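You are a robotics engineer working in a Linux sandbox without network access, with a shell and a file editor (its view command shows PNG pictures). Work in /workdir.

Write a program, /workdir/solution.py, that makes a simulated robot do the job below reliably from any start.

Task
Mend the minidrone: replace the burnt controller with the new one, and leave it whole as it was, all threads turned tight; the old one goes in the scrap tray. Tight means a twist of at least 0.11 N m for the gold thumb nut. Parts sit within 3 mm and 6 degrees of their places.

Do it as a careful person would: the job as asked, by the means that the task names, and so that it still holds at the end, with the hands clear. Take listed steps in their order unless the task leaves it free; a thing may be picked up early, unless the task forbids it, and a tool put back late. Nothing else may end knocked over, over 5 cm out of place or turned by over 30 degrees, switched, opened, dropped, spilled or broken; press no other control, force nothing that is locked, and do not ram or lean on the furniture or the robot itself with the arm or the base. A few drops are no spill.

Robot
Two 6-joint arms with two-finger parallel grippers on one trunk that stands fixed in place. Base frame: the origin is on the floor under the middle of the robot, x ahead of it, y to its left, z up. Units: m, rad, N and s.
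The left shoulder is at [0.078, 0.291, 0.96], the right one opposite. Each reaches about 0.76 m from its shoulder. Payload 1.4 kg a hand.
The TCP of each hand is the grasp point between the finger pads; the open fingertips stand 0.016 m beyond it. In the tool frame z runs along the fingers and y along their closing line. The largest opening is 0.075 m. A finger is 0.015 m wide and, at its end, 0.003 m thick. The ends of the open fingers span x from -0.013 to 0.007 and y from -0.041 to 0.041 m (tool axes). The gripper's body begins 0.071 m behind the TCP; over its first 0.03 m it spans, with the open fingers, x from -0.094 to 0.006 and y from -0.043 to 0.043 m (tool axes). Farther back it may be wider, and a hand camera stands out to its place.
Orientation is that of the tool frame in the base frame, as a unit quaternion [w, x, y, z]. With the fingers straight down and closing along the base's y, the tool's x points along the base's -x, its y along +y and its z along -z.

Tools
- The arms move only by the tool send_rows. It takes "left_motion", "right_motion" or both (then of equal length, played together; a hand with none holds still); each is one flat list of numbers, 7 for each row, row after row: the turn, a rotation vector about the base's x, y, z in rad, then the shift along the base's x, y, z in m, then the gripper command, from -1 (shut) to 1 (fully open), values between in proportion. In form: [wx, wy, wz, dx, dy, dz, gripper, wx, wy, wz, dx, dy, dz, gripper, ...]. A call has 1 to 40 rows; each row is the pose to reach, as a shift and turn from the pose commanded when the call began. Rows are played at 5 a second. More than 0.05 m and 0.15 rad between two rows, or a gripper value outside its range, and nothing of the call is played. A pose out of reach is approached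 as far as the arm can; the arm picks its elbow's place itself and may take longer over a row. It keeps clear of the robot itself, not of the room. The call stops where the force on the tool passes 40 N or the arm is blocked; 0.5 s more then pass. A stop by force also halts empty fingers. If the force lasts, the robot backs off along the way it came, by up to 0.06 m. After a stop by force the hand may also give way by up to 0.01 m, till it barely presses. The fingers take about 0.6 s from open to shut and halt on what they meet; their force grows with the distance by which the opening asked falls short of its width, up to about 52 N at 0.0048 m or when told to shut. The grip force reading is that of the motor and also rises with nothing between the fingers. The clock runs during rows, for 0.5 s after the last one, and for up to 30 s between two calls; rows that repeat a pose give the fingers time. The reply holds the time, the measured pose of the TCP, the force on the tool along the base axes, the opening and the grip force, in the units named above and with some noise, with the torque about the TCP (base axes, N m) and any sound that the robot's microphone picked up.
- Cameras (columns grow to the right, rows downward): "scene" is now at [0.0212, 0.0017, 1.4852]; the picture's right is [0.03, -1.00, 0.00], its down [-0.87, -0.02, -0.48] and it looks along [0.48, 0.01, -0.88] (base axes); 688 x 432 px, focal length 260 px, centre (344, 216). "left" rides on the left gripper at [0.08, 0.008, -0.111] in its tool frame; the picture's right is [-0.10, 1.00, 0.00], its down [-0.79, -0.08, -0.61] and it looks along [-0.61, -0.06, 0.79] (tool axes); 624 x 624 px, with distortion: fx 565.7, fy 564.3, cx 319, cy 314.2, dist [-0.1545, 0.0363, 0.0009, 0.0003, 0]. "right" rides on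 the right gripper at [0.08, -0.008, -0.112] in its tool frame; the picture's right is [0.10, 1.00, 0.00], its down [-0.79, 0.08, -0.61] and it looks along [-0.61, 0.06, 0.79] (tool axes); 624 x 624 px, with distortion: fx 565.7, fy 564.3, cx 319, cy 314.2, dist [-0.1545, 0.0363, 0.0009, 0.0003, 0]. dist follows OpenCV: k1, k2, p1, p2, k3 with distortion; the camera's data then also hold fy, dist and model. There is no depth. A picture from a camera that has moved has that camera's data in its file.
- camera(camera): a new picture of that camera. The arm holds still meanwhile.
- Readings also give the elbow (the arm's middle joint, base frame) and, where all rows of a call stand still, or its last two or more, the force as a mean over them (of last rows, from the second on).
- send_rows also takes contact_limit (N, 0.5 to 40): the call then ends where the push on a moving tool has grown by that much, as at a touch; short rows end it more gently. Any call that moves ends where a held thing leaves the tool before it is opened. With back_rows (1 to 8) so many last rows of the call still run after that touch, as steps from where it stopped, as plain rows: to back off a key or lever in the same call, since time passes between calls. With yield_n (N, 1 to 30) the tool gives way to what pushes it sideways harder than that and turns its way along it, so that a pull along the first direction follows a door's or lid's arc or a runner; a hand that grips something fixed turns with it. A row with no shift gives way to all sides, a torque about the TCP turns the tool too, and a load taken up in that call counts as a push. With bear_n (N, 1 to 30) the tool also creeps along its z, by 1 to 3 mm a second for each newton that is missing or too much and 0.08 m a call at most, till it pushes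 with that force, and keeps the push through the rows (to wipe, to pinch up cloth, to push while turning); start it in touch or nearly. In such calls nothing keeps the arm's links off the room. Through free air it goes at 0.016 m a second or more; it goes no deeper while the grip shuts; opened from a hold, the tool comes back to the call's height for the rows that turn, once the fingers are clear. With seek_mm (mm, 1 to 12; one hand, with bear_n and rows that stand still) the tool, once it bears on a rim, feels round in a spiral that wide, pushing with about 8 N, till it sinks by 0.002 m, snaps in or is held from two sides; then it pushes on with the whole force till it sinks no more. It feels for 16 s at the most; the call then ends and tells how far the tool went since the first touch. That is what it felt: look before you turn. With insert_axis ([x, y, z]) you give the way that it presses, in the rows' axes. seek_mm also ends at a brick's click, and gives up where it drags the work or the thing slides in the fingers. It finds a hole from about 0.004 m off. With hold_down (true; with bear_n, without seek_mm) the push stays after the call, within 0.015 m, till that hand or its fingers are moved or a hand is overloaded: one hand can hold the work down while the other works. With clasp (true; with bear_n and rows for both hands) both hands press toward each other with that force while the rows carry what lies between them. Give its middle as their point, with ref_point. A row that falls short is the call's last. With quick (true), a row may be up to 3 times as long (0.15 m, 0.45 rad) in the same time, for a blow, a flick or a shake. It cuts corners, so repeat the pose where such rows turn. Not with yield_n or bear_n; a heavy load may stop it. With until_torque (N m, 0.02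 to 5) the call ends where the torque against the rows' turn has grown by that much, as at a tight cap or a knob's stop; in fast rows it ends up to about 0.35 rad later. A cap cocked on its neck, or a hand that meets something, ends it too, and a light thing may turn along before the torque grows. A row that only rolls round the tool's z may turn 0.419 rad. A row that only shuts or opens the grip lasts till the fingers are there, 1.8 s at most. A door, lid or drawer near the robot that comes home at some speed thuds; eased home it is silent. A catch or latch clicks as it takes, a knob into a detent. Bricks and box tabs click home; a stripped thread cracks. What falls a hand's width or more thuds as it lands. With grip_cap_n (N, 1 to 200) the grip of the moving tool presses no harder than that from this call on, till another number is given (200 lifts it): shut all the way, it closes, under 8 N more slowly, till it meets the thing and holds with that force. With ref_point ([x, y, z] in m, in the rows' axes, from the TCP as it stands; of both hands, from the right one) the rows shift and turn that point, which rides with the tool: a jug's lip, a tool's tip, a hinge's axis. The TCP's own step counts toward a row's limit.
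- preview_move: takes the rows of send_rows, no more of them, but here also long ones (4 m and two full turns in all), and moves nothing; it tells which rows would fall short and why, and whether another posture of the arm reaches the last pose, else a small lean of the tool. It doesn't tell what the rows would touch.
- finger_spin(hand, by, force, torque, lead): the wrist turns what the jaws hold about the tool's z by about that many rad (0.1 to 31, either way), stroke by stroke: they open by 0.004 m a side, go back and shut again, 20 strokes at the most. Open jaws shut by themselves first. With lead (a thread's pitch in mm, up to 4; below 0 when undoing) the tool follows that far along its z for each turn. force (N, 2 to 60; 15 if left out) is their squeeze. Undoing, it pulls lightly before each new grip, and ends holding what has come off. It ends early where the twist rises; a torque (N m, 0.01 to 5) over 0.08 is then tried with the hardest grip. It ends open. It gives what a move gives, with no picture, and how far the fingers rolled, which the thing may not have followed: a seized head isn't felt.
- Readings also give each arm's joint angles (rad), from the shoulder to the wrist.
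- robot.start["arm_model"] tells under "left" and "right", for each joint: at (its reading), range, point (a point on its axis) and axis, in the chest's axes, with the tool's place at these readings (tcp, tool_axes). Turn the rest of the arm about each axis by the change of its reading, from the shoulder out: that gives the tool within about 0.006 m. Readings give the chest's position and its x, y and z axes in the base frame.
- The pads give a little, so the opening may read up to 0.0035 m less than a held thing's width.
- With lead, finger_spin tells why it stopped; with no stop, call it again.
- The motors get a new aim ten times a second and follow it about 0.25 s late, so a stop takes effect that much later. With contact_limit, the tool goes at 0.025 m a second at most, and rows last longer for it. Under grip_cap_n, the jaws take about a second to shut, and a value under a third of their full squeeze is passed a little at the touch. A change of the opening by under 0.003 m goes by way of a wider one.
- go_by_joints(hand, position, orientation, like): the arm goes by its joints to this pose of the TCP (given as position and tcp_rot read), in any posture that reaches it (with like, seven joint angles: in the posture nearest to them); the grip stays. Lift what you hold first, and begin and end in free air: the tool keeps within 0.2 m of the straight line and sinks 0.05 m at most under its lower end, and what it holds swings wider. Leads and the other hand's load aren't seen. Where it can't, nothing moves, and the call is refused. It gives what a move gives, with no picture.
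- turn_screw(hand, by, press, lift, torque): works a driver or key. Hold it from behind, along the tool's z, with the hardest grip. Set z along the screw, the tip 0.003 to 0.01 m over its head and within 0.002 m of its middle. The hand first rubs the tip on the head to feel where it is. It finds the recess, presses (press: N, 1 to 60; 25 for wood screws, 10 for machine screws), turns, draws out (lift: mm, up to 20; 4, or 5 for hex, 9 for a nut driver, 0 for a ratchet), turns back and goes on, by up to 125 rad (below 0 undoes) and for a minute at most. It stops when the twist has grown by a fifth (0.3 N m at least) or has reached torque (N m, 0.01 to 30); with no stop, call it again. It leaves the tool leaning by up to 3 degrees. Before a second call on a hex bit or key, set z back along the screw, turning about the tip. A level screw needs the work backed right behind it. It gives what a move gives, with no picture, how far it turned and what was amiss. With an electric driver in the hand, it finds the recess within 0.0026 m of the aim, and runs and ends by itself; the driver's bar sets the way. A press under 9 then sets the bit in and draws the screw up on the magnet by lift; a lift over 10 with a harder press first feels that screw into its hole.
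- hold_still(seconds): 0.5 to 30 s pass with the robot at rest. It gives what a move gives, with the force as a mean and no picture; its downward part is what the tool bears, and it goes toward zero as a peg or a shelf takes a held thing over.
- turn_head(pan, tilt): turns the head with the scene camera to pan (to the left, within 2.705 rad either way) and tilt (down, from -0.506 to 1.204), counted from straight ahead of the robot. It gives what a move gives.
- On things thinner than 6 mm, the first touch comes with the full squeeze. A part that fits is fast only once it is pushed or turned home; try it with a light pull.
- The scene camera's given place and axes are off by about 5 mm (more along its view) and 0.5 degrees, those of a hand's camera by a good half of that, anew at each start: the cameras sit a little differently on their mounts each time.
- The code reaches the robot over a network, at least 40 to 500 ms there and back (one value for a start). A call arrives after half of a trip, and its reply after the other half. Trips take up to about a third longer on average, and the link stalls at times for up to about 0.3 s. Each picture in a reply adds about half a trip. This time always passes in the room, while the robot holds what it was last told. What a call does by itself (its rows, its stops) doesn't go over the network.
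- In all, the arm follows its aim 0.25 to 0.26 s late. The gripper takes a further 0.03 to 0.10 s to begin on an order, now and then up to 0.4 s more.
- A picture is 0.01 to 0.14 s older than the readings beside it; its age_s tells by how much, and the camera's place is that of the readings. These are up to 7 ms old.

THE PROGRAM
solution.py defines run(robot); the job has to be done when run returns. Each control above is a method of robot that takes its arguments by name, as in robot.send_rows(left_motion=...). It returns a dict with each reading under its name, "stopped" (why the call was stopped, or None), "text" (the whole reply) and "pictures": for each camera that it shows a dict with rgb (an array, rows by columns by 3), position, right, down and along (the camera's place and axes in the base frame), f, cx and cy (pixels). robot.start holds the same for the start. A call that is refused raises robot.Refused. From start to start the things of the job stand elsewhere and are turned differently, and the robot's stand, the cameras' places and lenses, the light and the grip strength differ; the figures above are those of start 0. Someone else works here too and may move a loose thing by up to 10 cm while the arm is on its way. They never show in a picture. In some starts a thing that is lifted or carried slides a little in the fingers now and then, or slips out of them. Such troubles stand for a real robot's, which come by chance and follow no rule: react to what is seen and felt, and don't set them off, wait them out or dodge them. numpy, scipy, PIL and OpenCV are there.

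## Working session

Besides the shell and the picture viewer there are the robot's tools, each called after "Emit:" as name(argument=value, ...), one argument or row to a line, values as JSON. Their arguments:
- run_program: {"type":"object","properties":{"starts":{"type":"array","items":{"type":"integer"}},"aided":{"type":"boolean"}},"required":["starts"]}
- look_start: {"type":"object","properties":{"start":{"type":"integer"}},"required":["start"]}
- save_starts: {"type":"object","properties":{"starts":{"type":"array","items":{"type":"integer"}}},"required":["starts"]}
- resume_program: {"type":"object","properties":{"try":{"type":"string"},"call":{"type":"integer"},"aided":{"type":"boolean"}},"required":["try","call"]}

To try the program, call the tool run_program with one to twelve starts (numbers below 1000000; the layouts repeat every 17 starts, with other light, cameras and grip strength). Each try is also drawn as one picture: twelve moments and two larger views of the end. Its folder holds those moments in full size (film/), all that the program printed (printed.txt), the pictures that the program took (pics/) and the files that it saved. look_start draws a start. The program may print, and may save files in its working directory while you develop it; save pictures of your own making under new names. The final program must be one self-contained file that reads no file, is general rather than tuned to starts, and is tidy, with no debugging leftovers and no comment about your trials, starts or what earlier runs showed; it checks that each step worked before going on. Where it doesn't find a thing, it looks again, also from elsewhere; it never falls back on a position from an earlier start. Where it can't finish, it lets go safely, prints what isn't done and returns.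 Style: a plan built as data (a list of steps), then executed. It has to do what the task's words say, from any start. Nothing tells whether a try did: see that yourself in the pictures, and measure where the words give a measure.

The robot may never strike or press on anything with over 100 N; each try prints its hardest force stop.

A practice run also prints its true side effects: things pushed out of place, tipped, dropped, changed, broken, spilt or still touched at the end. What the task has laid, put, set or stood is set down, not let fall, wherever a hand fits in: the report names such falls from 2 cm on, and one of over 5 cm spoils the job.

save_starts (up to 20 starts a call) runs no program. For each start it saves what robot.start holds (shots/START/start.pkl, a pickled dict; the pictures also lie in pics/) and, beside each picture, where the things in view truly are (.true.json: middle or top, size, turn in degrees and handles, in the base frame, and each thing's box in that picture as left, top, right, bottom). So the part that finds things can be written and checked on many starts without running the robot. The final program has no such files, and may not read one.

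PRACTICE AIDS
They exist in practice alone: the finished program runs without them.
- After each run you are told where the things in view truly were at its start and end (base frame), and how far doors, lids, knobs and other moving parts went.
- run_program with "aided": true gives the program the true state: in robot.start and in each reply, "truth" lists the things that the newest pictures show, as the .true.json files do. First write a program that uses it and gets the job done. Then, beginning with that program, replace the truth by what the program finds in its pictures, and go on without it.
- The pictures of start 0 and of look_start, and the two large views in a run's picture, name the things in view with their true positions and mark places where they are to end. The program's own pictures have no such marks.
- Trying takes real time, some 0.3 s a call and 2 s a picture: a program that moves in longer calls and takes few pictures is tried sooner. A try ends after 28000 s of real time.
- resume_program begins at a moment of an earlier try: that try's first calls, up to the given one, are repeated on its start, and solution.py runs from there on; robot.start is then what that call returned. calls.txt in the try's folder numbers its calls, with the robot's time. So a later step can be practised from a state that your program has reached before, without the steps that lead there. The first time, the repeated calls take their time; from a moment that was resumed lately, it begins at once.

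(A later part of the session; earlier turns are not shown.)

```bash
cd /workdir; sed -n 1,330p src/f_job.py
```

```text
# ------------------------------------------------------------------- the job

TILTS = (.22, .32, .42, .5)
GRIP_FORCE, NUT_FORCE = 25, 30
TIGHT = .2                                                   # N m
LEAD = .00075 / (2 * np.pi)                                  # how far a nut rises for each radian
LOOSE_RISE, THREAD_RISE = .0042, .0048                       # between these heights a nut comes off its thread
PULL = .008                                                  # aimed this much too high, the soft arm pulls lightly


def grasp(kind, yaw, tilt):
    """The tool's pose in a part's frame."""
    height = kind.low + .004 * np.cos(tilt) + .007 * np.sin(tilt)
    return shift(z=height) @ hand_turn(yaw, tilt) @ shift(.0015, 0, -.012)


def gape(kind):
    return kind.width + .015


def footprint(kind):
    """Points that a part covers on the bench."""
    return np.c_[grid((0, 0), 1, .5).reshape(-1, 2) * kind.size, np.zeros(25)]


def fingerprint(kind, G):
    """Points that the open fingertips cover in the grasp G."""
    return apply(G, [[x, side * (gape(kind) / 2 + .003), .016] for x in (-.007, .007) for side in (-1, 1)])


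class Job:
    def __init__(self, robot):
        self.robot = robot
        self.arms = [Arm(robot, side) for side in ('right', 'left')]
        self.jig = Thing('jig', JIG, play=FIXED)
        self.frame = Thing('frame', FRAME, self.jig, play=SEATED)
        self.tray = Thing('scrap tray', TRAY)
        self.things = [self.jig, self.frame, self.tray, Thing('new controller', CONTROLLER, None, shift(z=.0265)),
                       Thing('burnt controller', CONTROLLER, self.frame, shift(z=.0265), SEATED),
                       Thing('flight board', BOARD, self.frame, shift(z=.0355), SEATED),
                       Thing('canopy', CANOPY, self.frame, shift(z=.052), SEATED),
                       Thing('first nut', NUT, self.frame, shift(0, -STUD_Y, .054), THREADED),
                       Thing('second nut', NUT, self.frame, shift(0, STUD_Y, .054), THREADED)]
        self.named = {thing.name: thing for thing in self.things}
        self.bench = None

    # ---- seeing

    def family(self, root, arm=None):
        """A thing on the bench with what it carries, and what the arm holds."""
        return [root] + [thing for thing in self.things if thing is not root and thing.root in (root, arm)]

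    def accept(self, arm, things, fit):
        """Takes over what a fit tells about the things and about the arm."""
        for thing, local, count in zip(things, fit.locals, fit.counts):
            thing.met, thing.shown = count
            if thing.share > .2 and thing is not things[0]:
                thing.local = local
        root, before = things[0], arm.pose
        root.local = root.local if root is self.jig else level(arm.eye @ fit.seen, BENCH)
        arm.anchor(root.pose @ inv(arm.mount @ fit.seen))
        trace_look(self, arm, things, fit, before)

    def picture(self, arm):
        view = arm.picture()
        if arm.gap > WIDE - .001 and len(arm.finger_views) < 3:
            arm.calibrate(view)
        return view

    def look(self, arm, root, span=20):
        """Measures where the hand is with respect to a thing on the bench."""
        view, things = self.picture(arm), self.family(root, arm)
        for span in sorted({span, 90}):
            fit = track(view, things, inv(arm.eye) @ root.pose, arm, span)
            if share_of(things, fit) > .45:
                self.accept(arm, things, fit)
                self.check_hold(arm, view)
                return view
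            trace('weak look', span, fit.counts)
        raise Trouble('the %s is not where it was' % root.name)

    def check_hold(self, arm, view):
        """Follows a held part that has slid in the fingers."""
        part = self.held(arm)
        if part and not self.grips(arm, part):
            raise Trouble('the %s has slipped out' % part.name)
        if part and part.share < .5:
            local, share = refit(view, arm, part)
            trace('refit', part.name, part.share, share, mm(difference(local, part.local)))
            if share > part.share + .2:
                part.local = local

    def grips(self, arm, part):
        return -.003 < arm.gap - part.kind.width < .0015

    def places_like(self, thing, view, eye, screens, centre, radius):
        """Places in a picture that have the thing's colour and are not taken by its twin or by the drone."""
        taken = [(other.pose[:2, 3], other.kind.size[0] * 1.2) for other in self.things if other is not thing
                 and (other.kind is thing.kind or other is self.jig) and not isinstance(other.root, Arm)]
        return [place for place in patches(view, eye, screens, thing.kind, centre, radius)
                if all(np.abs(place[:2, 3] - middle).max() > half for middle, half in taken)]

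    def glance(self, thing, view):
        """Sets the thing where the head's picture shows it, and tells whether it does so clearly."""
        guesses = []
        for place in self.places_like(thing, view, view.given, [], np.array([.5, 0]), .45):
            fit = recognise(view, self.family(thing), view.given, place)
            guesses.append(place)
            if share_of(self.family(thing), fit) > .5:
                thing.local = standing(view.given, fit.seen)
                return True
        thing.local = guesses[0] if guesses else thing.local
        return False

    def overview(self, pan=0., tilt=1.):
        for arm in self.arms:
            arm.rest()
        self.robot.turn_head(pan=pan, tilt=tilt)
        return View(self.robot.camera(camera='scene')['pictures']['scene'])

    def viewpoint(self, place, arms, heading=None, aside=0):
        """An arm and a pose from which its camera looks at a place."""
        for tilt in (.2, .35, .5):
            for arm in arms:
                bearing = arm.chain.bearing(place)
                for yaw in [heading] * (heading is not None) + [bearing + turn for turn in (0, .8, -.8, 1.5, -1.5)]:
                    T = shift(*place[:2, 3], TRAVEL + .01) @ spin(yaw + aside) @ shift(-.01 - .2 * tilt) @ hand_turn(0, tilt)
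                    if arm.reaches(T):
                        return arm, T
        return None, None

    def haunts(self, thing):
        """Where to look for a thing: where it was last, then round about, then wherever the head sees its colour."""
        last = thing.pose
        yield last
        yield from (shift(.08 * np.cos(angle), .08 * np.sin(angle)) @ last for angle in np.arange(4) * np.pi / 2)
        view = self.overview()
        yield from self.places_like(thing, view, view.given, [], last[:2, 3], .4)

    def spot(self, arm, thing, place):
        """Takes a picture and finds the thing in it. Else gives the place, if any, that is worth a closer look."""
        view, things, period = self.picture(arm), self.family(thing, arm), thing.kind.period
        spots = self.places_like(thing, view, arm.eye, arm.screens(), place[:2, 3], .15)
        for spot in [None] + spots:
            if spot is None:
                fit = track(view, things, inv(arm.eye) @ thing.pose, arm, 130 if thing is self.jig else 60)
            else:
                fit = recognise(view, things, arm.eye, spot @ spin(yaw_of(thing.pose)), arm)
            share = share_of(things, fit)
            turned = wrap(yaw_of(thing.pose) - yaw_of(arm.eye @ fit.seen))
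            turn = spin(np.round(turned / period) * period if period else turned)
            trace('find', thing.name, spot is not None and mm(spot[:2, 3] - place[:2, 3]), round(share, 2), round(turned, 2))
            if share > .5 and thing.kind.token:
                turn = way_round(view, thing.kind, fit.seen)
            if share > .5 and turn is not None:
                return self.accept(arm, things, fit._replace(seen=fit.seen @ turn)) or True, None
        return False, spots[0] if spots else None

    def find(self, thing, arms=None):
        """Finds a thing on the bench with a hand's camera."""
        for place in self.haunts(thing):
            for turn in (0, .7, -.7):
                near = sorted(self.arms, key=lambda arm: np.linalg.norm(arm.pose[:2, 3] - place[:2, 3]))
                arm, T = self.viewpoint(place, arms or near, thing.heading, turn)
                if arm is None:
                    break
                if thing is not self.jig:
                    self.meet(arm)
                self.go(arm, T, None if self.held(arm) else WIDE)
                found, place = self.spot(arm, thing, place)
                if found:
                    return arm
                if place is None:
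                    break
        raise Trouble('the %s is not to be seen' % thing.name)

    # ---- choosing

    def held(self, arm):
        return next((thing for thing in self.things if thing.base is arm), None)

    def clearance(self, part):
        """A function that gives how far points are from the bench's edge and from all things but the part."""
        free = self.bench.bare.copy()
        for thing in self.things:
            for P in [thing.pose] * (thing.base is None) + [thing.berth]:
                if P is not None and thing is not part:
                    free &= ~self.bench.covered(thing.kind, P, .008 if thing.kind.width else .002)
        return self.bench.clearance(free)

    def bare_places(self, part):
        """Poses on the bench with room for the part and the fingers, the handiest first."""
        least, here, found = self.clearance(part), part.pose, []
        points = np.r_[footprint(part.kind), fingerprint(part.kind, grasp(part.kind, np.pi / 2, 0))]
        places = self.bench.places[::2, ::2].reshape(-1, 2)
        away = np.linalg.norm(places - (here[:2, 3] + self.jig.pose[:2, 3]) / 2, axis=1)
        for yaw in yaw_of(self.jig.pose) + np.arange(8) * np.pi / 4:
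            room = least(places[:, None] + apply(spin(yaw), points)[:, :2])
            cost = away + .025 * abs(wrap(yaw - yaw_of(here))) + 600 * np.maximum(.022 - room, 0) ** 2
            found += [(cost[i], *places[i], yaw) for i in np.nonzero((room > .005) & (away < .3))[0]]
        return [shift(x, y, BENCH) @ spin(yaw) for _, x, y, yaw in sorted(found)]

    def yaws(self, part):
        return np.arange(8) * np.pi / 4 if part.kind is NUT else (np.pi / 2, -np.pi / 2)

    def works(self, arm, T):
        """Whether the arm gets to T from above, with its camera clear of the drone."""
        camera = apply(inv(self.jig.pose) @ T, CAMERA_CHIN)
        top = .073 if any(thing.kind is NUT and thing.base is self.frame for thing in self.things) else .060
        clear = (np.abs(camera[:, :2]).max(1) > .085) | (camera[:, 2] > top + .007)
        return clear.all() and arm.reaches(T) and arm.reaches(raised(T), .4)

    def grasps(self, part, P, arms=None, tilts=TILTS):
        """The arms and grasps that can take the part at P, the best first."""
        least, found = self.clearance(part), []
        for arm in arms or self.arms:
            for tilt in tilts:
                for yaw in self.yaws(part):
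                    G = grasp(part.kind, yaw, tilt)
                    cramped = max(0, .01 - least(apply(P, fingerprint(part.kind, G)))) if P[2, 3] < BENCH + .005 else 0
                    if self.works(arm, P @ G):
                        away = np.linalg.norm(arm.chain.points[0, :2] - P[:2, 3])
                        found.append((tilt + 100 * cramped + .05 * abs(arm.chain.roll(P @ G)) + away, arm, G))
        return [entry[1:] for entry in sorted(found, key=lambda entry: entry[0])]

    def route(self, part, P, goals, *means):
        """An arm, a grasp and a goal such that the part gets there from P in one go."""
        for arm, G in self.grasps(part, P, *means):
            for goal in goals:
                if self.works(arm, goal @ G):
                    return arm, G, goal
        return None

    def detour(self, part, goals, *means):
        """The route to a place on the bench from which the part gets to one of the goals in one go."""
        begins = self.grasps(part, part.pose)
        ends = [end for goal in goals[:8] for end in self.grasps(part, goal, *means)]
        for place in self.bare_places(part):
            if any(self.works(arm, place @ G) for arm, G in ends):
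                for arm, G in begins:
                    if self.works(arm, place @ G):
                        return arm, G, place
        return None

    def stroke(self, nut):
        """The arm, its tilt, and the least and greatest yaw of the longest turn that it can give a nut on its stud."""
        P, best = level(self.frame.pose @ nut.seat, BENCH + nut.seat[2, 3]), (0,)
        for arm in self.arms:
            turns = arm.chain.bearing(P) - yaw_of(P) + np.arange(-18, 19) * .1
            for tilt in (.26, .34, .42, .5):
                good = turns[[self.works(arm, P @ grasp(NUT, yaw, tilt)) for yaw in turns]]
                for run in np.split(good, np.nonzero(np.diff(good) > .15)[0] + 1) if len(good) else []:
                    worth = np.ptp(run) - 2 * tilt - np.linalg.norm(arm.chain.points[0, :2] - P[:2, 3]) + 2
                    best = max(best, (worth, arm, tilt, run[0], run[-1]), key=lambda entry: entry[0])
        if not best[0]:
            raise Trouble('no arm can turn the %s' % nut.name)
        trace('stroke', best[1].side, np.round(best[2:], 2))
        return best[1:]

    # ---- handling

    def go(self, arm, T, opening=None):
        for other in self.arms:
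            if other is not arm:
                other.rest()
        arm.travel(T, opening)

    def servo(self, arm, root, goal, tolerance, opening=None, tries=5):
        """Comes to rest at goal(), which is measured anew with each look."""
        for _ in range(tries):
            arm.settle(goal(), opening)
            self.look(arm, root)
            miss = difference(arm.pose, goal())
            trace('servo', mm(miss))
            if np.linalg.norm(miss * [1, 1, .5, .02, .02, .03]) < tolerance:
                return

    def straddle(self, arm, part, G):
        """Brings the open fingers to both sides of a part, to the grasp G."""
        root, start = part.root, yaw_of(part.pose)

        def goal():
            P = part.pose
            return P @ spin(0 if part.kind.period else start - yaw_of(P)) @ G

        self.meet(arm)
        clear = max(piece.top for piece in part.kind.model) - part.kind.low + (.003 if root is self.jig else .007)
        self.go(arm, up(goal(), clear + .03), WIDE)
        self.look(arm, root, 60)
        for _ in range(4):
            self.servo(arm, root, lambda: up(goal(), clear), .0018, gape(part.kind))
            if part.share < .3:
                raise Trouble('the %s is not where it was' % part.name)
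            arm.lower(goal())
            self.look(arm, root)
            miss = difference(arm.pose, goal())
            trace('straddle', mm(miss))
            if np.linalg.norm(miss[:2]) < .0025 and -.0012 < miss[2] < .002:
                return
            arm.move(up(arm.pose, clear))
        raise Trouble('the fingers do not get round the %s' % part.name)

    def close(self, arm, part):
        """Shuts the fingers on a part, which centres it between them."""
        local = inv(arm.pose) @ part.pose
        arm.relax(0., grip_cap_n=NUT_FORCE if part.kind is NUT else GRIP_FORCE)
        trace('gap', arm.gap)
        if not self.grips(arm, part):
            raise Trouble('the fingers have not got the %s' % part.name)
        local[1, 3] = 0
        if part.kind is NUT:
            local = local @ spin(heading_of(inv(local)) - np.pi / 2)
        part.base, part.local, part.play = arm, local, UPRIGHT if part.kind is NUT else HELD

    def pick(self, arm, part, G):
        root = part.root
        self.straddle(arm, part, G)
        self.close(arm, part)
        arm.move(up(arm.pose, part.kind.rise + .008 if root is self.jig else .015))
        if root is self.jig:
            self.look(arm, root)

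    def fetch(self, part, goals, *means):
        """Takes a part so that the hand can bring it to one of goals(), by way of the bench if need be."""
        for _ in range(4):
            if isinstance(part.base, Arm):
                for goal in goals():
                    if self.works(part.base, goal @ inv(part.local)):
```

```bash
cd /workdir; sed -n 331,670p src/f_job.py; cat src/z_dev.py
```

```text
                        return goal
                self.put_aside(part)
            if part.base is None:
                self.find(part)
            choices = goals()
            way = self.route(part, part.pose, choices, *means) or self.detour(part, choices, *means)
            if not way:
                raise Trouble('no arm can move the %s' % part.name)
            arm, G, goal = way
            trace('route', part.name, arm.side, mm((inv(self.jig.pose) @ goal)[:3, 3], 0), round(yaw_of(goal), 2), round(heading_of(part.pose @ G), 2))
            self.pick(arm, part, G)
            if any(goal is choice for choice in choices):
                return goal
            self.set_down(part, goal)
        raise Trouble('the %s does not get into a hand' % part.name)

    def put_aside(self, part):
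        arm = part.base
        for place in self.bare_places(part):
            if self.works(arm, place @ inv(part.local)):
                return self.set_down(part, place)
        raise Trouble('there is no room for the %s' % part.name)

    def press(self, arm, goal, deepest):
        """Lowers the hand step by step toward goal and beyond. Tells whether something has come to bear it."""
        heights = [arm.pose[2, 3] - goal[2, 3]]
        for aim in np.arange(heights[0] - .005, -deepest, -.005):
            arm.move(up(goal, aim))
            heights.append(arm.pose[2, 3] - goal[2, 3])
            trace('press', mm(aim), mm(heights[-1]))
            if len(heights) > 2 and heights[-3] - heights[-1] < .004:
                return arm.relax()
        arm.relax()

    def let_go(self, part, base, play):
        arm = part.base
        arm.relax(gape(part.kind))
        part.heading = heading_of(arm.pose)
        part.hand_to(base, play)
        arm.move(up(arm.pose, .03), .008)
        return arm

    def set_down(self, part, place):
        arm, goal = part.base, place @ inv(part.local)
        trace('set down', part.name, mm((inv(self.jig.pose) @ place)[:2, 3], 0), round(yaw_of(place), 2), 'room', mm(self.clearance(part)(apply(place, footprint(part.kind))), 0))
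        self.go(arm, up(goal, .02))
        if not self.press(arm, goal, .035):
            raise Trouble('the bench is not felt under the %s' % part.name)
        arm.anchor(up(arm.pose, goal[2, 3] - arm.pose[2, 3]))
        self.let_go(part, None, STANDING if part.kind is NUT else LYING)
        part.local, part.berth = level(part.local, BENCH), None
        self.look(arm, part, 60)

    def rise(self, part):
        return (inv(self.frame.pose @ part.seat) @ part.pose)[2, 3]

    # ---- turning nuts

    def axis(self, nut):
        """The upright pose at a nut, turned as the frame is."""
        return shift(*nut.pose[:3, 3]) @ spin(yaw_of(self.frame.pose))

    def sweep(self, arm, P, G, start, end):
        """Commands that turn the hand from P @ spin(start) @ G to P @ spin(end) @ G."""
        count = int(abs(end - start) / .38) + 3
        speeds = np.minimum(1, .4 * np.minimum(np.arange(count) + 1, count - np.arange(count)))
        path = [arm.aim]
        for yaw in start + (end - start) * np.cumsum(speeds) / speeds.sum():
            path.append(arm.angles(P @ spin(yaw) @ G, path[-1]))
        return arm.ahead(path[1:])

    def wind(self, arm, nut, G, start, end):
        """One stroke: shuts the fingers, turns, opens them and turns back."""
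        P, here = self.axis(nut), arm.command
        arm.bias += .5 * (arm.aim - arm.q)
        there, back = self.sweep(arm, P, G, start, end), self.sweep(arm, P, G, end, start)
        arm.play([here] + there + [there[-1]] * 2 + back, [0.] * (len(there) + 2) + [gape(NUT)] * (len(back) + 1),
                 quick=True, grip_cap_n=NUT_FORCE)
        self.look(arm, self.jig)
        trace('wind', mm(self.rise(nut), 2), mm(difference(arm.pose, nut.pose @ spin(start) @ G)[:3]))

    def turn_back(self, arm, nut, G, start, end):
        arm.relax(gape(NUT))
        arm.play(self.sweep(arm, self.axis(nut), G, start, end), quick=True)
        self.look(arm, self.jig)

    def comes_off(self, arm, nut, commands):
        """Plays commands that end in a light pull at a gripped nut. Tells whether that lifts it off its stud."""
        rise, free = self.rise(nut), False
        try:
            arm.play(commands, quick=True)
            self.frame.play = LOOSE
            self.look(arm, self.jig)
            free = self.rise(nut) > rise + .003
            trace('pulled', mm(rise), mm(self.rise(nut)), mm(self.frame.local[:3, 3]))
        finally:
            self.frame.play = SEATED
            if not free:
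                self.frame.local = self.frame.seat
                nut.base, nut.local, nut.play = self.frame, up(nut.seat, THREAD_RISE), THREADED
        return free

    def catch_thread(self, nut):
        """Sets a nut on its stud and gives it a short turn, until it holds against a light pull."""
        arm, tilt, _, start = nut.stroke
        self.fetch(nut, lambda: [self.frame.pose @ nut.seat @ spin(start - yaw) for yaw in self.yaws(nut)], [arm], [tilt])
        nut.local, end = nut.local @ spin(heading_of(inv(nut.local)) - start), start - .8
        for _ in range(6):
            excess = self.offer(nut) - NUT.rise
            P, G = self.axis(nut), spin(-start) @ inv(nut.local)
            turn = self.sweep(arm, up(P, -.005), G, start, end)
            if not self.comes_off(arm, nut, turn + arm.ahead(arm.line(up(P, PULL) @ spin(end) @ G, .004))):
                arm.move(P @ spin(end) @ G)
                return self.turn_back(arm, nut, grasp(NUT, 0, tilt), end, start)
            if abs(excess) < .003:                           # it stood on the stud's tip, which gauges its depth
                ray = apply(nut.pose, [0, 0, NUT.height]) - arm.eye[:3, 3]
                nut.local, nut.play = inv(arm.pose) @ shift(*-ray * excess / ray[2]) @ nut.pose, GAUGED
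        raise Trouble('the %s does not catch its thread' % nut.name)

    def tighten(self, arm, nut, G, start, end, force):
        """Turns a nut in short steps. Tells whether the wrist has come to trail as it does at a tight one."""
        def turn_to(yaw):
            arm.move(P @ spin(yaw) @ G, .03)
            return arm.command[5] - arm.q[5]

        P, yaw, torque = self.axis(nut), start - .25, 0
        idle = turn_to(yaw)
        arm.play([arm.command] * 3, 0., grip_cap_n=force)
        while yaw > end + .25:
            yaw -= .25 if torque < TIGHT / 2 else .12
            torque = abs(turn_to(yaw) - idle) * WRIST_STIFFNESS
            trace('twist', round(torque, 2))
            if torque > TIGHT:
                arm.relax(gape(NUT))
                return True
        self.turn_back(arm, nut, G, yaw, start)
        return False

    # ---- the steps of the plan

    def survey(self):
        for pan, tilt in ((0., 1.), (.4, .9), (-.4, .9)):
            view = self.overview(pan, tilt)
            if self.glance(self.jig, view):
                break
        else:
            raise Trouble('the drone is not to be seen')
        loose = [self.tray, self.named['new controller']]
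        for thing in loose:
            thing.local = self.jig.pose
            self.glance(thing, view)
        self.bench = BenchMap(view, self.jig, loose)

    def meet(self, arm):
        """Lets an arm see the drone from above before it first goes near it."""
        if not arm.anchors:
            self.find(self.jig, [arm])

    def make_room(self, part):
        """Keeps a place on the bench for a part, so that those set aside earlier do not take it."""
        if part.base is None:
            way = self.detour(part, [self.frame.pose @ part.seat])
        else:
            way = self.route(part, part.pose, self.bare_places(part))
        part.berth = way and way[2]

    def unscrew(self, nut):
        if nut.base is not self.frame:
            return
        arm, tilt, start, end = nut.stroke = self.stroke(nut)
        G = grasp(NUT, 0, tilt)
        self.straddle(arm, nut, spin(start) @ G)
        for _ in range(int(60 / (end - start))):
            if self.rise(nut) < LOOSE_RISE:
                self.wind(arm, nut, G, start, end)
                continue
            P = self.axis(nut)
            self.close(arm, nut)
            lift = arm.ahead(arm.line(up(P, PULL) @ spin(start) @ G, .004))
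            if self.comes_off(arm, nut, lift + self.sweep(arm, up(P, PULL), G, start, end)):
                arm.move(up(arm.pose, .012))
                return self.look(arm, self.jig)
            arm.move(P @ spin(end) @ G)
            self.turn_back(arm, nut, G, end, start)
        raise Trouble('the %s does not come off' % nut.name)

    def set_aside(self, part):
        if part.base is not None:
            self.set_down(part, self.fetch(part, lambda: self.bare_places(part)))

    def read_arrow(self, board):
        """The flight board's arrow tells which way round the boards sit in the frame."""
        arms = sorted(self.arms, key=lambda arm: -np.linalg.norm(arm.pose[:2, 3] - arm.home[:2, 3]))
        for aside in (0, .7, -.7):
            arm, T = self.viewpoint(board.pose, arms, heading_of(arms[0].pose), aside)
            self.go(arm, T, WIDE)
            view = self.look(arm, self.jig, 60)
            turn = way_round(view, BOARD, inv(arm.eye) @ board.pose)
            if turn is not None:
                board.local = board.seat = board.seat @ turn
                old, new = self.named['burnt controller'], self.named['new controller']
                old.local = old.seat = new.seat = level(board.seat, old.seat[2, 3])
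                return
        raise Trouble('the arrow on the %s is not to be seen' % board.name)

    def scrap(self, part):
        if not isinstance(part.base, Arm):
            self.find(self.tray)
        goal = self.fetch(part, lambda: [self.tray.pose @ shift(z=.004) @ spin(turn * np.pi / 4) for turn in (2, 6, 0, 4, 1, 3, 5, 7)])
        arm, inside = part.base, inv(self.tray.pose) @ goal
        self.go(arm, up(goal @ inv(part.local), .07))
        self.look(arm, self.tray, 90)
        goal = self.tray.pose @ inside @ inv(part.local)
        arm.move(up(goal, .015), .012)
        self.press(arm, goal, .025)
        self.let_go(part, self.tray, LOOSE)
        self.look(arm, self.tray, 60)
        trace('in the tray', mm(part.local[:3, 3]), part.share)
        if part.share < .3 or (np.abs(part.local[:3, 3]) > (.045, .03, .02)).any():
            raise Trouble('the %s is not seen to lie in the tray' % part.name)

    def offer(self, part):
        """Lowers a held part over its pins or studs. Gives how far above its seat it has come to rest."""
        arm = part.base

        def goal():
            return self.frame.pose @ part.seat @ inv(part.local)

        self.go(arm, up(goal(), part.kind.rise + .025))
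        self.look(arm, self.jig, 60)
        self.servo(arm, self.jig, lambda: up(goal(), part.kind.rise + .003), .0007, tries=6)
        self.press(arm, goal(), .008)
        self.look(arm, self.jig)
        trace('offered', mm((inv(self.frame.pose @ part.seat) @ part.pose)[:3, 3]))
        return self.rise(part)

    def fit(self, part):
        self.fetch(part, lambda: [self.frame.pose @ part.seat])
        for _ in range(4):
            if self.offer(part) < .0015:
                arm = self.let_go(part, self.frame, LOOSE)
                self.look(arm, self.jig)
                miss = difference(part.local, part.seat)
                trace('seated', mm(miss), part.share)
                if part.share < .3 or np.linalg.norm(miss[:3]) > .002 or np.linalg.norm(miss[3:]) > .06:
                    raise Trouble('the %s does not sit right' % part.name)
                part.play = SEATED
                return
            part.base.move(up(part.base.pose, part.kind.rise + .008 - self.rise(part)))
        raise Trouble('the %s does not go home' % part.name)

    def screw_on(self, nut):
        arm, tilt, end, start = nut.stroke
        G = grasp(NUT, 0, tilt)
        if nut.base is self.frame:
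            self.straddle(arm, nut, spin(start) @ G)
        else:
            self.catch_thread(nut)
        for _ in range(int(50 / (start - end))):
            if self.rise(nut) > LEAD * (start - end) + .0003:
                self.wind(arm, nut, G, start, end)
        for force in NUT_FORCE + np.linspace(0, 15, int(10 / (start - end)) + 3):
            if self.tighten(arm, nut, G, start, end, force):
                self.look(arm, self.jig)
                trace('tight', mm(self.rise(nut), 2), nut.share); trace_truth(self, 'nut')
                if nut.share > .3 and self.rise(nut) < .001:
                    return arm.move(up(arm.pose, .03), .008)
                break
        raise Trouble('the %s is not down and tight' % nut.name)

    def withdraw(self):
        for arm in self.arms:
            arm.rest()

    # ---- carrying out the plan

    def recover(self):
        """After a mishap: notes what has been lost, frees the empty hands and lifts them clear."""
        for arm in self.arms:
            part = self.held(arm)
            if part and not self.grips(arm, part):
                part.hand_to(None, STANDING if part.kind is NUT else LYING)
                part.local = level(part.local, BENCH)
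            if arm.pose[2, 3] < TRAVEL:
                arm.relax(None if self.held(arm) else min(WIDE, max(arm.opening, arm.gap + .012)))
                arm.move(raised(arm.pose), .01)

    def attempt(self, action, *things):
        try:
            action(*things)
            return True
        except (Trouble, self.robot.Refused) as trouble:
            print('Trouble: %s.' % trouble)
            trace_trouble(self, trouble)
            return False

    def carry_out(self, plan):
        """Takes the steps in turn, each again after a mishap. Gives those that are not done."""
        for index, (action, *names) in enumerate(plan):
            trace_step(self, action, *names)
            for _ in range(5):
                if self.attempt(getattr(self, action), *(self.named[name] for name in names)):
                    break
                self.attempt(self.recover)
            else:
                return plan[index:]
        return []

    def give_up(self):
        for part in filter(None, map(self.held, self.arms)):
            self.attempt(self.put_aside, part)
        self.attempt(self.recover)
        self.attempt(self.withdraw)


PLAN = [('survey',), ('make_room', 'new controller'), ('make_room', 'canopy'), ('make_room', 'flight board'),
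        ('unscrew', 'first nut'), ('set_aside', 'first nut'),
        ('unscrew', 'second nut'), ('set_aside', 'second nut'),
        ('set_aside', 'canopy'),
        ('read_arrow', 'flight board'), ('set_aside', 'flight board'),
        ('scrap', 'burnt controller'),
        ('fit', 'new controller'), ('fit', 'flight board'), ('fit', 'canopy'),
        ('screw_on', 'first nut'), ('screw_on', 'second nut'),
        ('withdraw',)]


def run(robot):
    job = Job(robot)
    undone = job.carry_out(PLAN)
    if undone:
        job.give_up()
        print('Not done: %s.' % '; '.join(' '.join(step).replace('_', ' ') for step in undone))
    else:
        print('The minidrone is mended.')


# ------------------------------------------------------------- dev harness
import pickle, traceback, time, base64, zlib
np.set_printoptions(precision=4, suppress=True, linewidth=200)
LOG = []; SPY = None; RESUME = None; TEXT = []
def note(kind, **kw):
    LOG.append(dict(kind=kind, **kw))
def mm(x, d=1): return np.round(np.asarray(x) * 1000, d)
def trace(*a):
    TEXT.append('%5.1f n=%d ' % (SPY.t, SPY.n) + ' '.join(str(round(float(x), 3)) if isinstance(x, (float, np.floating)) else str(x) for x in a))
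class Stop(BaseException): pass
def trace_stop(job):
    note('step', n=SPY.n, state=snapshot(job)); raise Stop()
def trace_play(a): note('play', n=SPY.n, side=a.side, aim=a.aim.copy(), q=a.q.copy(), command=a.command.copy(), bias=a.bias.copy())
def trace_truth(job, *names):
    if SPY.truth: trace('   truth', [(t['name'][:6], mm(np.array(t['centre']) - SPY.origin, 0).tolist(), t['yaw'], t['tilt']) for t in SPY.truth if 'centre' in t and any(n in t['name'] for n in names)])
def trace_look(job, arm, things, fit, before):
    eye = things[0].pose @ inv(fit.seen)
    trace('   look', things[0].name, ' '.join('%s:%d/%d' % (t.name[:3], t.met, t.shown) for t in things), 'jump', mm(difference(eye @ inv(arm.mount), before)[:3]))
    note('look', n=SPY.n, side=arm.side, eye=eye, mount=arm.mount, gap=arm.gap, tag=job.step, q=arm.q, offsets=arm.offsets, poses={t.name: t.pose for t in things}, counts={t.name: (t.met, t.shown) for t in things}, state=snapshot(job), seen=fit.seen)
class Spy:
    def __init__(s, robot):
        s.r = robot; s.start = robot.start; s.Refused = robot.Refused; s.n = 0; s.truth = robot.start.get('truth'); s.t = 0
    @property
    def origin(s):
        c = [t for t in s.start['truth'] if t['name'] == 'minidrone frame'] or [t for t in s.truth if t['name'] == 'minidrone frame']
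        return np.r_[c[0]['centre'][:2], BENCH] if c else np.zeros(3)
    def __getattr__(s, name):
        f = getattr(s.r, name)
        def call(**kw):
            s.n += 1
            o = f(**kw)
            if o.get('truth'): s.truth = o['truth']
            s.t = o.get('time_s', s.t)
            small = {k: v for k, v in o.items() if k != 'pictures'}
            small['pictures'] = {c: {k: v for k, v in p.items() if k != 'rgb'} for c, p in (o.get('pictures') or {}).items()}
            note('call', n=s.n, name=name, kw=kw, o=small)
            if o.get('stopped'): trace('STOPPED', o['stopped'])
            for line in o.get('text', '').split('\n'):
                if 'sound' in line or 'heard' in line: trace('SOUND', line)
            return o
        return call
PLAYS = 'GAUGED UPRIGHT STANDING FIXED SEATED THREADED LYING HELD LOOSE GRIPPED'.split()
def snapshot(job):
    nm = lambda b: None if b is None else b.side if isinstance(b, Arm) else b.name
    plain = lambda o, skip: {k: v for k, v in o.__dict__.items() if k not in skip}
    return pickle.loads(pickle.dumps(dict(index=job.index,
        arms={a.side: dict(plain(a, ('robot', 'chain', 'finger_views')), finger_views=[None] * len(a.finger_views)) for a in job.arms},
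        things=[dict(plain(t, ('kind',)), stroke=t.stroke and (t.stroke[0].side, *t.stroke[1:]), base=nm(t.base), play=([p for p in PLAYS if globals().get(p) is t.play] or [t.play])[0]) for t in job.things])))
def restore(job, S, bench):
    by = dict(job.named); by.update({a.side: a for a in job.arms}); by[None] = None
    for h, d in S['arms'].items():
        by[h].__dict__.update(d); by[h].finger_views = [None] * 3 if d['finger_views'] else []
    for d in S['things']:
        t = by[d['name']]; t.__dict__.update(d); t.base = by[d['base']]; t.stroke = d['stroke'] and (by[d['stroke'][0]], *d['stroke'][1:]); t.play = globals()[d['play']] if isinstance(d['play'], str) else d['play']
    job.bench = BenchMap.__new__(BenchMap); job.bench.__dict__.update(bench)
def run(robot):
    global SPY
    SPY = spy = Spy(robot); job = None
    try:
        first = 0
        if RESUME:
            st, S, bench, spy.n = pickle.loads(zlib.decompress(base64.b64decode(RESUME)))
            for p in st['pictures'].values(): p['rgb'] = np.zeros((8, 8, 3))
            spy.start = st
        job = Job(spy)
        if RESUME:
            restore(job, S, bench); first = job.index = S['index']
        (globals().get('experiment') or dev_plan)(job, first)
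    except Stop:
        pass
    except Exception:
        trace("FAIL", " < ".join("%s:%d" % (f.name, f.lineno) for f in traceback.extract_tb(__import__("sys").exc_info()[2])[:1:-1]), traceback.format_exc().strip().split("\n")[-1])
    finally:
        st = {k: v for k, v in spy.start.items() if k != 'pictures'}
        st['pictures'] = {c: {k: v for k, v in p.items() if k != 'rgb'} for c, p in (spy.start.get('pictures') or {}).items()}
        st['bench'] = job and job.bench and job.bench.__dict__
        pickle.dump((st, LOG), open('log.pkl', 'wb')); open('trace.txt', 'w').write('\n'.join(TEXT) + '\n')
def trace_step(job, *step):
    job.step = step; job.index = PLAN.index(step)
    trace('=====', *step); note('step', n=SPY.n, state=snapshot(job))
TROUBLES = [0]; MOST_TROUBLES = 6
def trace_trouble(job, trouble):
    trace('TROUBLE', trouble, " < ".join("%s:%d" % (f.name, f.lineno) for f in traceback.extract_tb(trouble.__traceback__)[:0:-1])); trace_truth(job, *[n.split()[-1] for n in job.step[1:]])
    note('step', n=SPY.n, state=snapshot(job)); TROUBLES[0] += 1
    if TROUBLES[0] > MOST_TROUBLES: raise Stop()
def dev_plan(job, first):
    undone = job.carry_out(PLAN[first:])
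    if undone: job.give_up()
    trace('UNDONE' if undone else 'MENDED', undone[:1]); print(TEXT[-1])
```

```bash
cd /workdir; cat tmp/tr.py tmp/v3.py tmp/resume.py tmp/j6.py tmp/j5.py tmp/lib.py tmp/ed.py build.sh; ls runs | tail -20; ls runs/028*
```

```text
"""compact trace: tr.py RUN [from] [to] [-l]"""
import sys,glob,re
a=[x for x in sys.argv[2:] if x[0]!='-'];lo=int(a[0]) if a else 0;hi=int(a[1]) if len(a)>1 else 1e9
full='-l' in sys.argv;out=[];last=None
for l in open(glob.glob('/workdir/runs/%s/trace.txt'%sys.argv[1])[0]):
    m=re.match(r' *([\d.]+) n=(\d+) +(.*)',l)
    if not m or not lo<=int(m[2])<=hi: continue
    t=re.sub(r'\[ +','[',re.sub(r' +',' ',m[3])).replace(' ]',']');k=t.split()[0]
    if k=='look':
        if not full: continue
        t=re.sub(r'(jig|fra):\d+/\d+ ','',t) if '-j' not in sys.argv else t
    if k=='wind' and '-w' not in sys.argv: t='wind '+t.split()[1]
    if k in('servo','straddle') and '-r' not in sys.argv: t=k+' '+' '.join(t.split()[1:4])+']'
    if k==last and k in('wind','servo','press','straddle','find','twist'): out[-1]+=' |'+t[len(k):]
    else: out.append(('%s %s'%(m[2],t))+(' t=%s'%m[1] if k=='=====' else ''))
    last=k
print('\n'.join(out))
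"""v3.py RUN:n[r] ... crops around the fingertips; r = raw"""
exec(open('/workdir/tmp/lib.py').read())
ims=[];C={}
for a in sys.argv[1:]:
    run,n=a.split(':');raw=n.endswith('r');n=int(n.rstrip('r'))
    if run not in C: C[run]=looks(run)
    o=C[run][n];im=crop(o) if raw or 'poses' not in o else over(o)
    im=np.ascontiguousarray(im[:468]);cv2.putText(im,a,(4,460),0,.6,(255,255,0),2);ims.append(im)
sheet(ims,2 if len(ims)<5 else 3)
exec(open('/workdir/tmp/rl.py').read());import base64,zlib
d,st,L=rl(sys.argv[1]);n=int(sys.argv[2])
e=[e for e in L if e.get('n')==n and 'state' in e][-1];bench=st.pop('bench')
if e['kind']=='look':
    exec(open('/workdir/tmp/lib.py').read());a=e['state']['arms'][e['side']];pass
open('/workdir/solution.py','a').write('\nRESUME = %r\n'%base64.b64encode(zlib.compress(pickle.dumps((st,e['state'],bench,n)))))
exec(open('/workdir/tmp/lib.py').read())
d,st,L=rl(sys.argv[1]);ns=list(map(int,sys.argv[2:]))
for e in L:
    if e['kind']=='call' and e['n'] in ns: print(e['n'],e['o']['text'][:900],'\n')
print(np.array(st['arm_model']['left']['range']))
"""command vs reading per call (needs 'play' notes): j5.py RUN lo hi"""
exec(open('/workdir/tmp/lib.py').read())
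d,st,L=rl(sys.argv[1]);lo,hi=map(int,sys.argv[2:4]);last=None
for e in L:
    if e['kind']=='play' and lo<=e['n']<=hi:
        r=lambda x:np.round(x*1e3).astype(int);last=last or e
        print(e['n'],e['side'][0],'daim',r(e['aim']-last['aim']),'dq',r(e['q']-last['q']),'aim-q',r(e['aim']-e['q']),'cmd-q',r(e['command']-e['q']),'bias',r(e['bias']));last=e
import pickle,json,glob,sys
for f in ('a_geometry','b_vision','c_models','d_arm','e_bench'): exec(open(f'/workdir/src/{f}.py').read())
np.set_printoptions(precision=3,suppress=True,linewidth=200)
exec(open('/workdir/tmp/rl.py').read())
def shot(s):
    st=pickle.load(open(f'/workdir/shots/{s}/start.pkl','rb'));T={}
    for f in glob.glob(f'/workdir/shots/{s}/pics/*.true.json'):
        for t in json.load(open(f))['things']: T[t['name']]=t
    return st,T
def overlay(view,models,poses,screens,scale=1,text=''):
    im=cv2.resize(view.rgb.astype(np.uint8),None,fx=scale,fy=scale,interpolation=cv2.INTER_CUBIC)
    for C,(p,t,c) in zip(poses,visible_edges(view,models,poses,screens)):
        if not len(p): continue
        uv,n=view.normals(C,p,t);off,tr=view.edges(uv,n,c,3)
        for a,o,w in zip(uv,off,tr):
            cv2.circle(im,tuple(np.round((a+.5)*scale-.5).astype(int)),1,(0,255,255) if abs(o)<1 and w>.3 else (255,0,0) if w>.3 else (0,0,255),-1)
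    cv2.putText(im,text,(4,14),0,.5,(255,255,0));return im
def sheet(ims,cols=3,fn='/workdir/tmp/a.png'):
    ims=list(ims)
    while len(ims)%cols: ims.append(0*ims[0])
    cv2.imwrite(fn,np.vstack([np.hstack(ims[i:i+cols]) for i in range(0,len(ims),cols)])[...,::-1])
from PIL import Image
def looks(run):
    d,st,L=rl(run);out={};files={c:sorted(glob.glob(d+f'/pics/*_{c}.png'),key=lambda f:int(f.split('/')[-1].split('_')[0]))[1:] for c in('left','right','scene')};cnt={c:0 for c in files}
    for e in L:
        if e['kind']=='call':
            for c,p in e['o']['pictures'].items():
                out[e['n']]=dict(n=e['n'],file=files[c][cnt[c]] if cnt[c]<len(files[c]) else None,meta=p,truth=e['o'].get('truth'));cnt[c]+=1
        elif e['kind']=='look': out[e['n']].update(e)
    return out
def pic(o): return dict(o['meta'],rgb=np.array(Image.open(o['file']).convert('RGB')))
def crop(o,box=(0,0,624,624),scale=1,gain=1):
    l,t,r,b=box;im=pic(o)['rgb'][t:b,l:r];im=np.clip(im*float(gain),0,255).astype(np.uint8);im=cv2.resize(im,None,fx=scale,fy=scale,interpolation=cv2.INTER_CUBIC)
    cv2.putText(im,'%s %s'%(o.get('n'),o.get('tag')),(4,14),0,.5,(255,255,0));return im
def MODELS(): return {'jig':JIG.model,'frame':FRAME.model,'scrap tray':TRAY.model,'new controller':CONTROLLER.model,'burnt controller':CONTROLLER.model,'flight board':BOARD.model,'canopy':CANOPY.model,'first nut':NUT.model,'second nut':NUT.model}
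def over(o,scale=1):
    if 'poses' not in o: return crop(o)
    M=MODELS();v=View(pic(o));C=inv(o['eye']);names=[n for n in o['poses'] if n in M]
    held={t['name']:t['local'] for t in o['state']['things'] if t['base']==o['side']}
    return overlay(v,[M[n] for n in names],[inv(o['mount'])@held[n] if n in held else C@o['poses'][n] for n in names],[p@o['mount'] for p in hand_bodies(o['gap'])],scale,'%s %s'%(o['n'],o['tag']))
class Ed:
    def __init__(s,n): s.p='/workdir/src/%s.py'%n;s.s=open(s.p).read()
    def rep(s,a,b):
        assert a in s.s,'missing: '+a
        s.s=s.s.replace(a,b);return s
    def between(s,a,b,new):
        i=s.s.index(a);j=s.s.index(b,i) if b else len(s.s);s.s=s.s[:i]+new+s.s[j:];return s
    def save(s): open(s.p,'w').write(s.s)
#!/bin/bash
cd /workdir; cat src/a_geometry.py src/b_vision.py src/c_models.py src/d_arm.py src/e_bench.py src/f_job.py src/z_dev.py ${1:+src/$1.py} > solution.py; python3 -m py_compile solution.py
020_start1
020_start4
021_start1
021_start13
021_start4
021_start6
022_start1
023_start1
024_start1
025_start1
026_start1
027_start1
028_start0
028_start12
028_start2
028_start4
028_start5
028_start6
028_start7
028_start8
runs/028_start0:
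calls.txt
film
film.png
log.pkl
pics
printed.txt
solution.py
trace.txt

runs/028_start12:
calls.txt
film
film.png
log.pkl
pics
printed.txt
solution.py
trace.txt

runs/028_start2:
calls.txt
film
film.png
log.pkl
pics
printed.txt
solution.py
trace.txt

runs/028_start4:
calls.txt
film
film.png
log.pkl
pics
printed.txt
solution.py
trace.txt

runs/028_start5:
calls.txt
film
film.png
log.pkl
pics
printed.txt
solution.py
trace.txt

runs/028_start6:
calls.txt
film
film.png
log.pkl
pics
printed.txt
solution.py
trace.txt

runs/028_start7:
calls.txt
film
film.png
log.pkl
pics
printed.txt
solution.py
trace.txt

runs/028_start8:
calls.txt
film
film.png
log.pkl
pics
printed.txt
solution.py
trace.txt
```

```bash
cd /workdir; python3 tmp/tr.py 028_start0 135 200 -l; echo ------; python3 tmp/tr.py 028_start6 150 200 -l -j
```

```text
135 gap 0.018
137 look jig bur:13/24 fli:46/64 can:68/100 sec:29/46 jump [-0.3 2.8 -0.3]
137 pulled 5.3 8.5 [1.2 0. 0.2]
139 look jig bur:13/24 fli:46/64 can:64/107 sec:22/46 jump [0.5 -0.1 -0.2]
139 refit second nut 0.486 0.491 [-0.1 -0.1 0.1 5. -4.4 -1.8]
139 ===== set_aside second nut t=375.5
139 set down second nut [104. 32.] -1.56 room 12.0
141 press 14.4 14.4 | 9.4 9.4 | 4.4 4.9 | -0.6 0.2 | -5.6 -0.1 | -10.6 -0.3
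150 look second nut sec:57/70 jump [0. 0. -1.7]
150 ===== set_aside canopy t=393.7
150 route canopy left [-112. -168. 0.] -1.56 -1.56
152 look jig bur:16/19 fli:23/29 can:89/119 jump [0.2 1. -0.5]
154 look jig bur:14/18 fli:16/17 can:93/126 jump [1.3 2.4 -0.8]
154 servo [1.5 3.2 1.3]
156 look jig bur:9/17 fli:15/15 can:88/120 jump [0.1 -0.1 0.2]
156 servo [-0.9 0.1 -2.2]
160 look jig bur:10/17 fli:13/13 can:77/108 jump [-0.3 -0.2 -0.3]
160 straddle [-1.3 0.2 0.5]
161 gap 0.015
163 look jig bur:9/17 fli:15/15 can:72/106 jump [0.2 -0. -0.4]
163 set down canopy [-112. -168.] -1.56 room 8.0
165 press 9.6 10.9 | 4.6 10.4 | -0.4 10.2
171 weak look 60 [[38.7774 124.]]
171 weak look 90 [[38.7774 124.]]
171 TROUBLE the canopy is not where it was look:923 < set_down:1223 < set_aside:1360
171 truth [('canopy', [106.0, 168.0, 24.0], 0.0, 15)]
173 ===== read_arrow flight board t=444.1
175 look jig bur:26/40 fli:136/165 jump [0. 0.2 -0.8]
175 way round [-39. -0. 40. 0.]
175 ===== set_aside flight board t=447.7
175 route flight board left [0. 128. 0.] 0.79 -1.56
177 look jig bur:14/28 fli:140/163 jump [-1.5 -1.7 1.2]
179 look jig bur:15/27 fli:140/162 jump [1.2 2.3 -0.6]
179 servo [1.2 2.1 0.4]
181 look jig bur:15/28 fli:138/161 jump [-0.1 0.1 0.]
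181 servo [0.5 0. 1.]
185 look jig bur:13/26 fli:133/162 jump [0.2 -0.1 0.]
185 straddle [0.3 -0.1 1.5]
186 gap 0.039
188 look jig bur:53/62 fli:138/170 jump [-0.3 -0. -1.4]
188 set down flight board [0. 128.] 0.79 room 16.0
190 press 15.4 17.5 | 10.4 11.4 | 5.4 6.3 | 0.4 1.6 | -4.6 1.0 | -9.6 0.7
199 look flight board fli:165/186 jump [0.2 -0.3 -1.4]
199 ===== scrap burnt controller t=499.0
------
150 look jig jig:96/96 fra:163/212 bur:28/37 fli:83/164 jump [0.2 1.1 -0.7]
150 servo [0.7 1.2 -0.6]
154 look jig jig:90/90 fra:160/208 bur:17/28 fli:99/163 jump [-0.1 0.6 0.]
154 straddle [-0.9 -1.1 -0.8]
155 gap 0.039
157 look jig jig:94/94 fra:155/202 bur:46/69 fli:104/168 jump [0.3 -1.1 -1.7]
157 set down flight board [88. 120.] -0.0 room 16.0
159 press 13.2 11.5 | 8.2 6.4 | 3.2 3.0 | -1.8 -1.3 | -6.8 -1.7 | -11.8 -2.4
168 weak look 60 [[77.6984 186.]]
168 weak look 90 [[77.6984 186.]]
168 TROUBLE the flight board is not where it was look:923 < set_down:1223 < set_aside:1360
168 truth [('purple', [-88.0, -120.0, 4.0], -90.0, 0)]
170 ===== scrap burnt controller t=392.4
173 find jig False 0.77 0.05
173 look jig jig:127/148 fra:198/285 bur:106/130 jump [11.2 6.9 -4.3]
175 find scrap tray False 0.74 -0.02
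175 look scrap tray scr:71/96 jump [-3.2 -0.1 1.2]
175 route burnt controller right [13. -177. 4.] -0.78 1.57
178 look jig jig:98/100 fra:153/254 bur:60/129 jump [-0.1 -0.8 2.3]
180 look jig jig:83/84 fra:135/213 bur:58/127 jump [0.3 0.9 -0.6]
180 servo [0.9 0.6 1.2]
184 look jig jig:78/80 fra:118/200 bur:59/124 jump [-0.4 1.6 0.1]
184 straddle [-0.1 0.1 1.4]
185 gap 0.042
187 look jig jig:74/75 fra:144/226 bur:86/145 jump [-0.2 -2. -1.8]
189 look scrap tray scr:54/61 bur:133/145 jump [1. -0.5 -0.2]
191 press 10.0 8.6 | 5.0 4.5 | -0.0 -1.6 | -5.0 -2.0 | -10.0 -2.3
199 look scrap tray scr:68/80 bur:149/162 jump [-0.2 -0.3 -0.5]
199 in the tray [4. 5.9 4.1] 0.921
199 ===== fit new controller t=443.2
```

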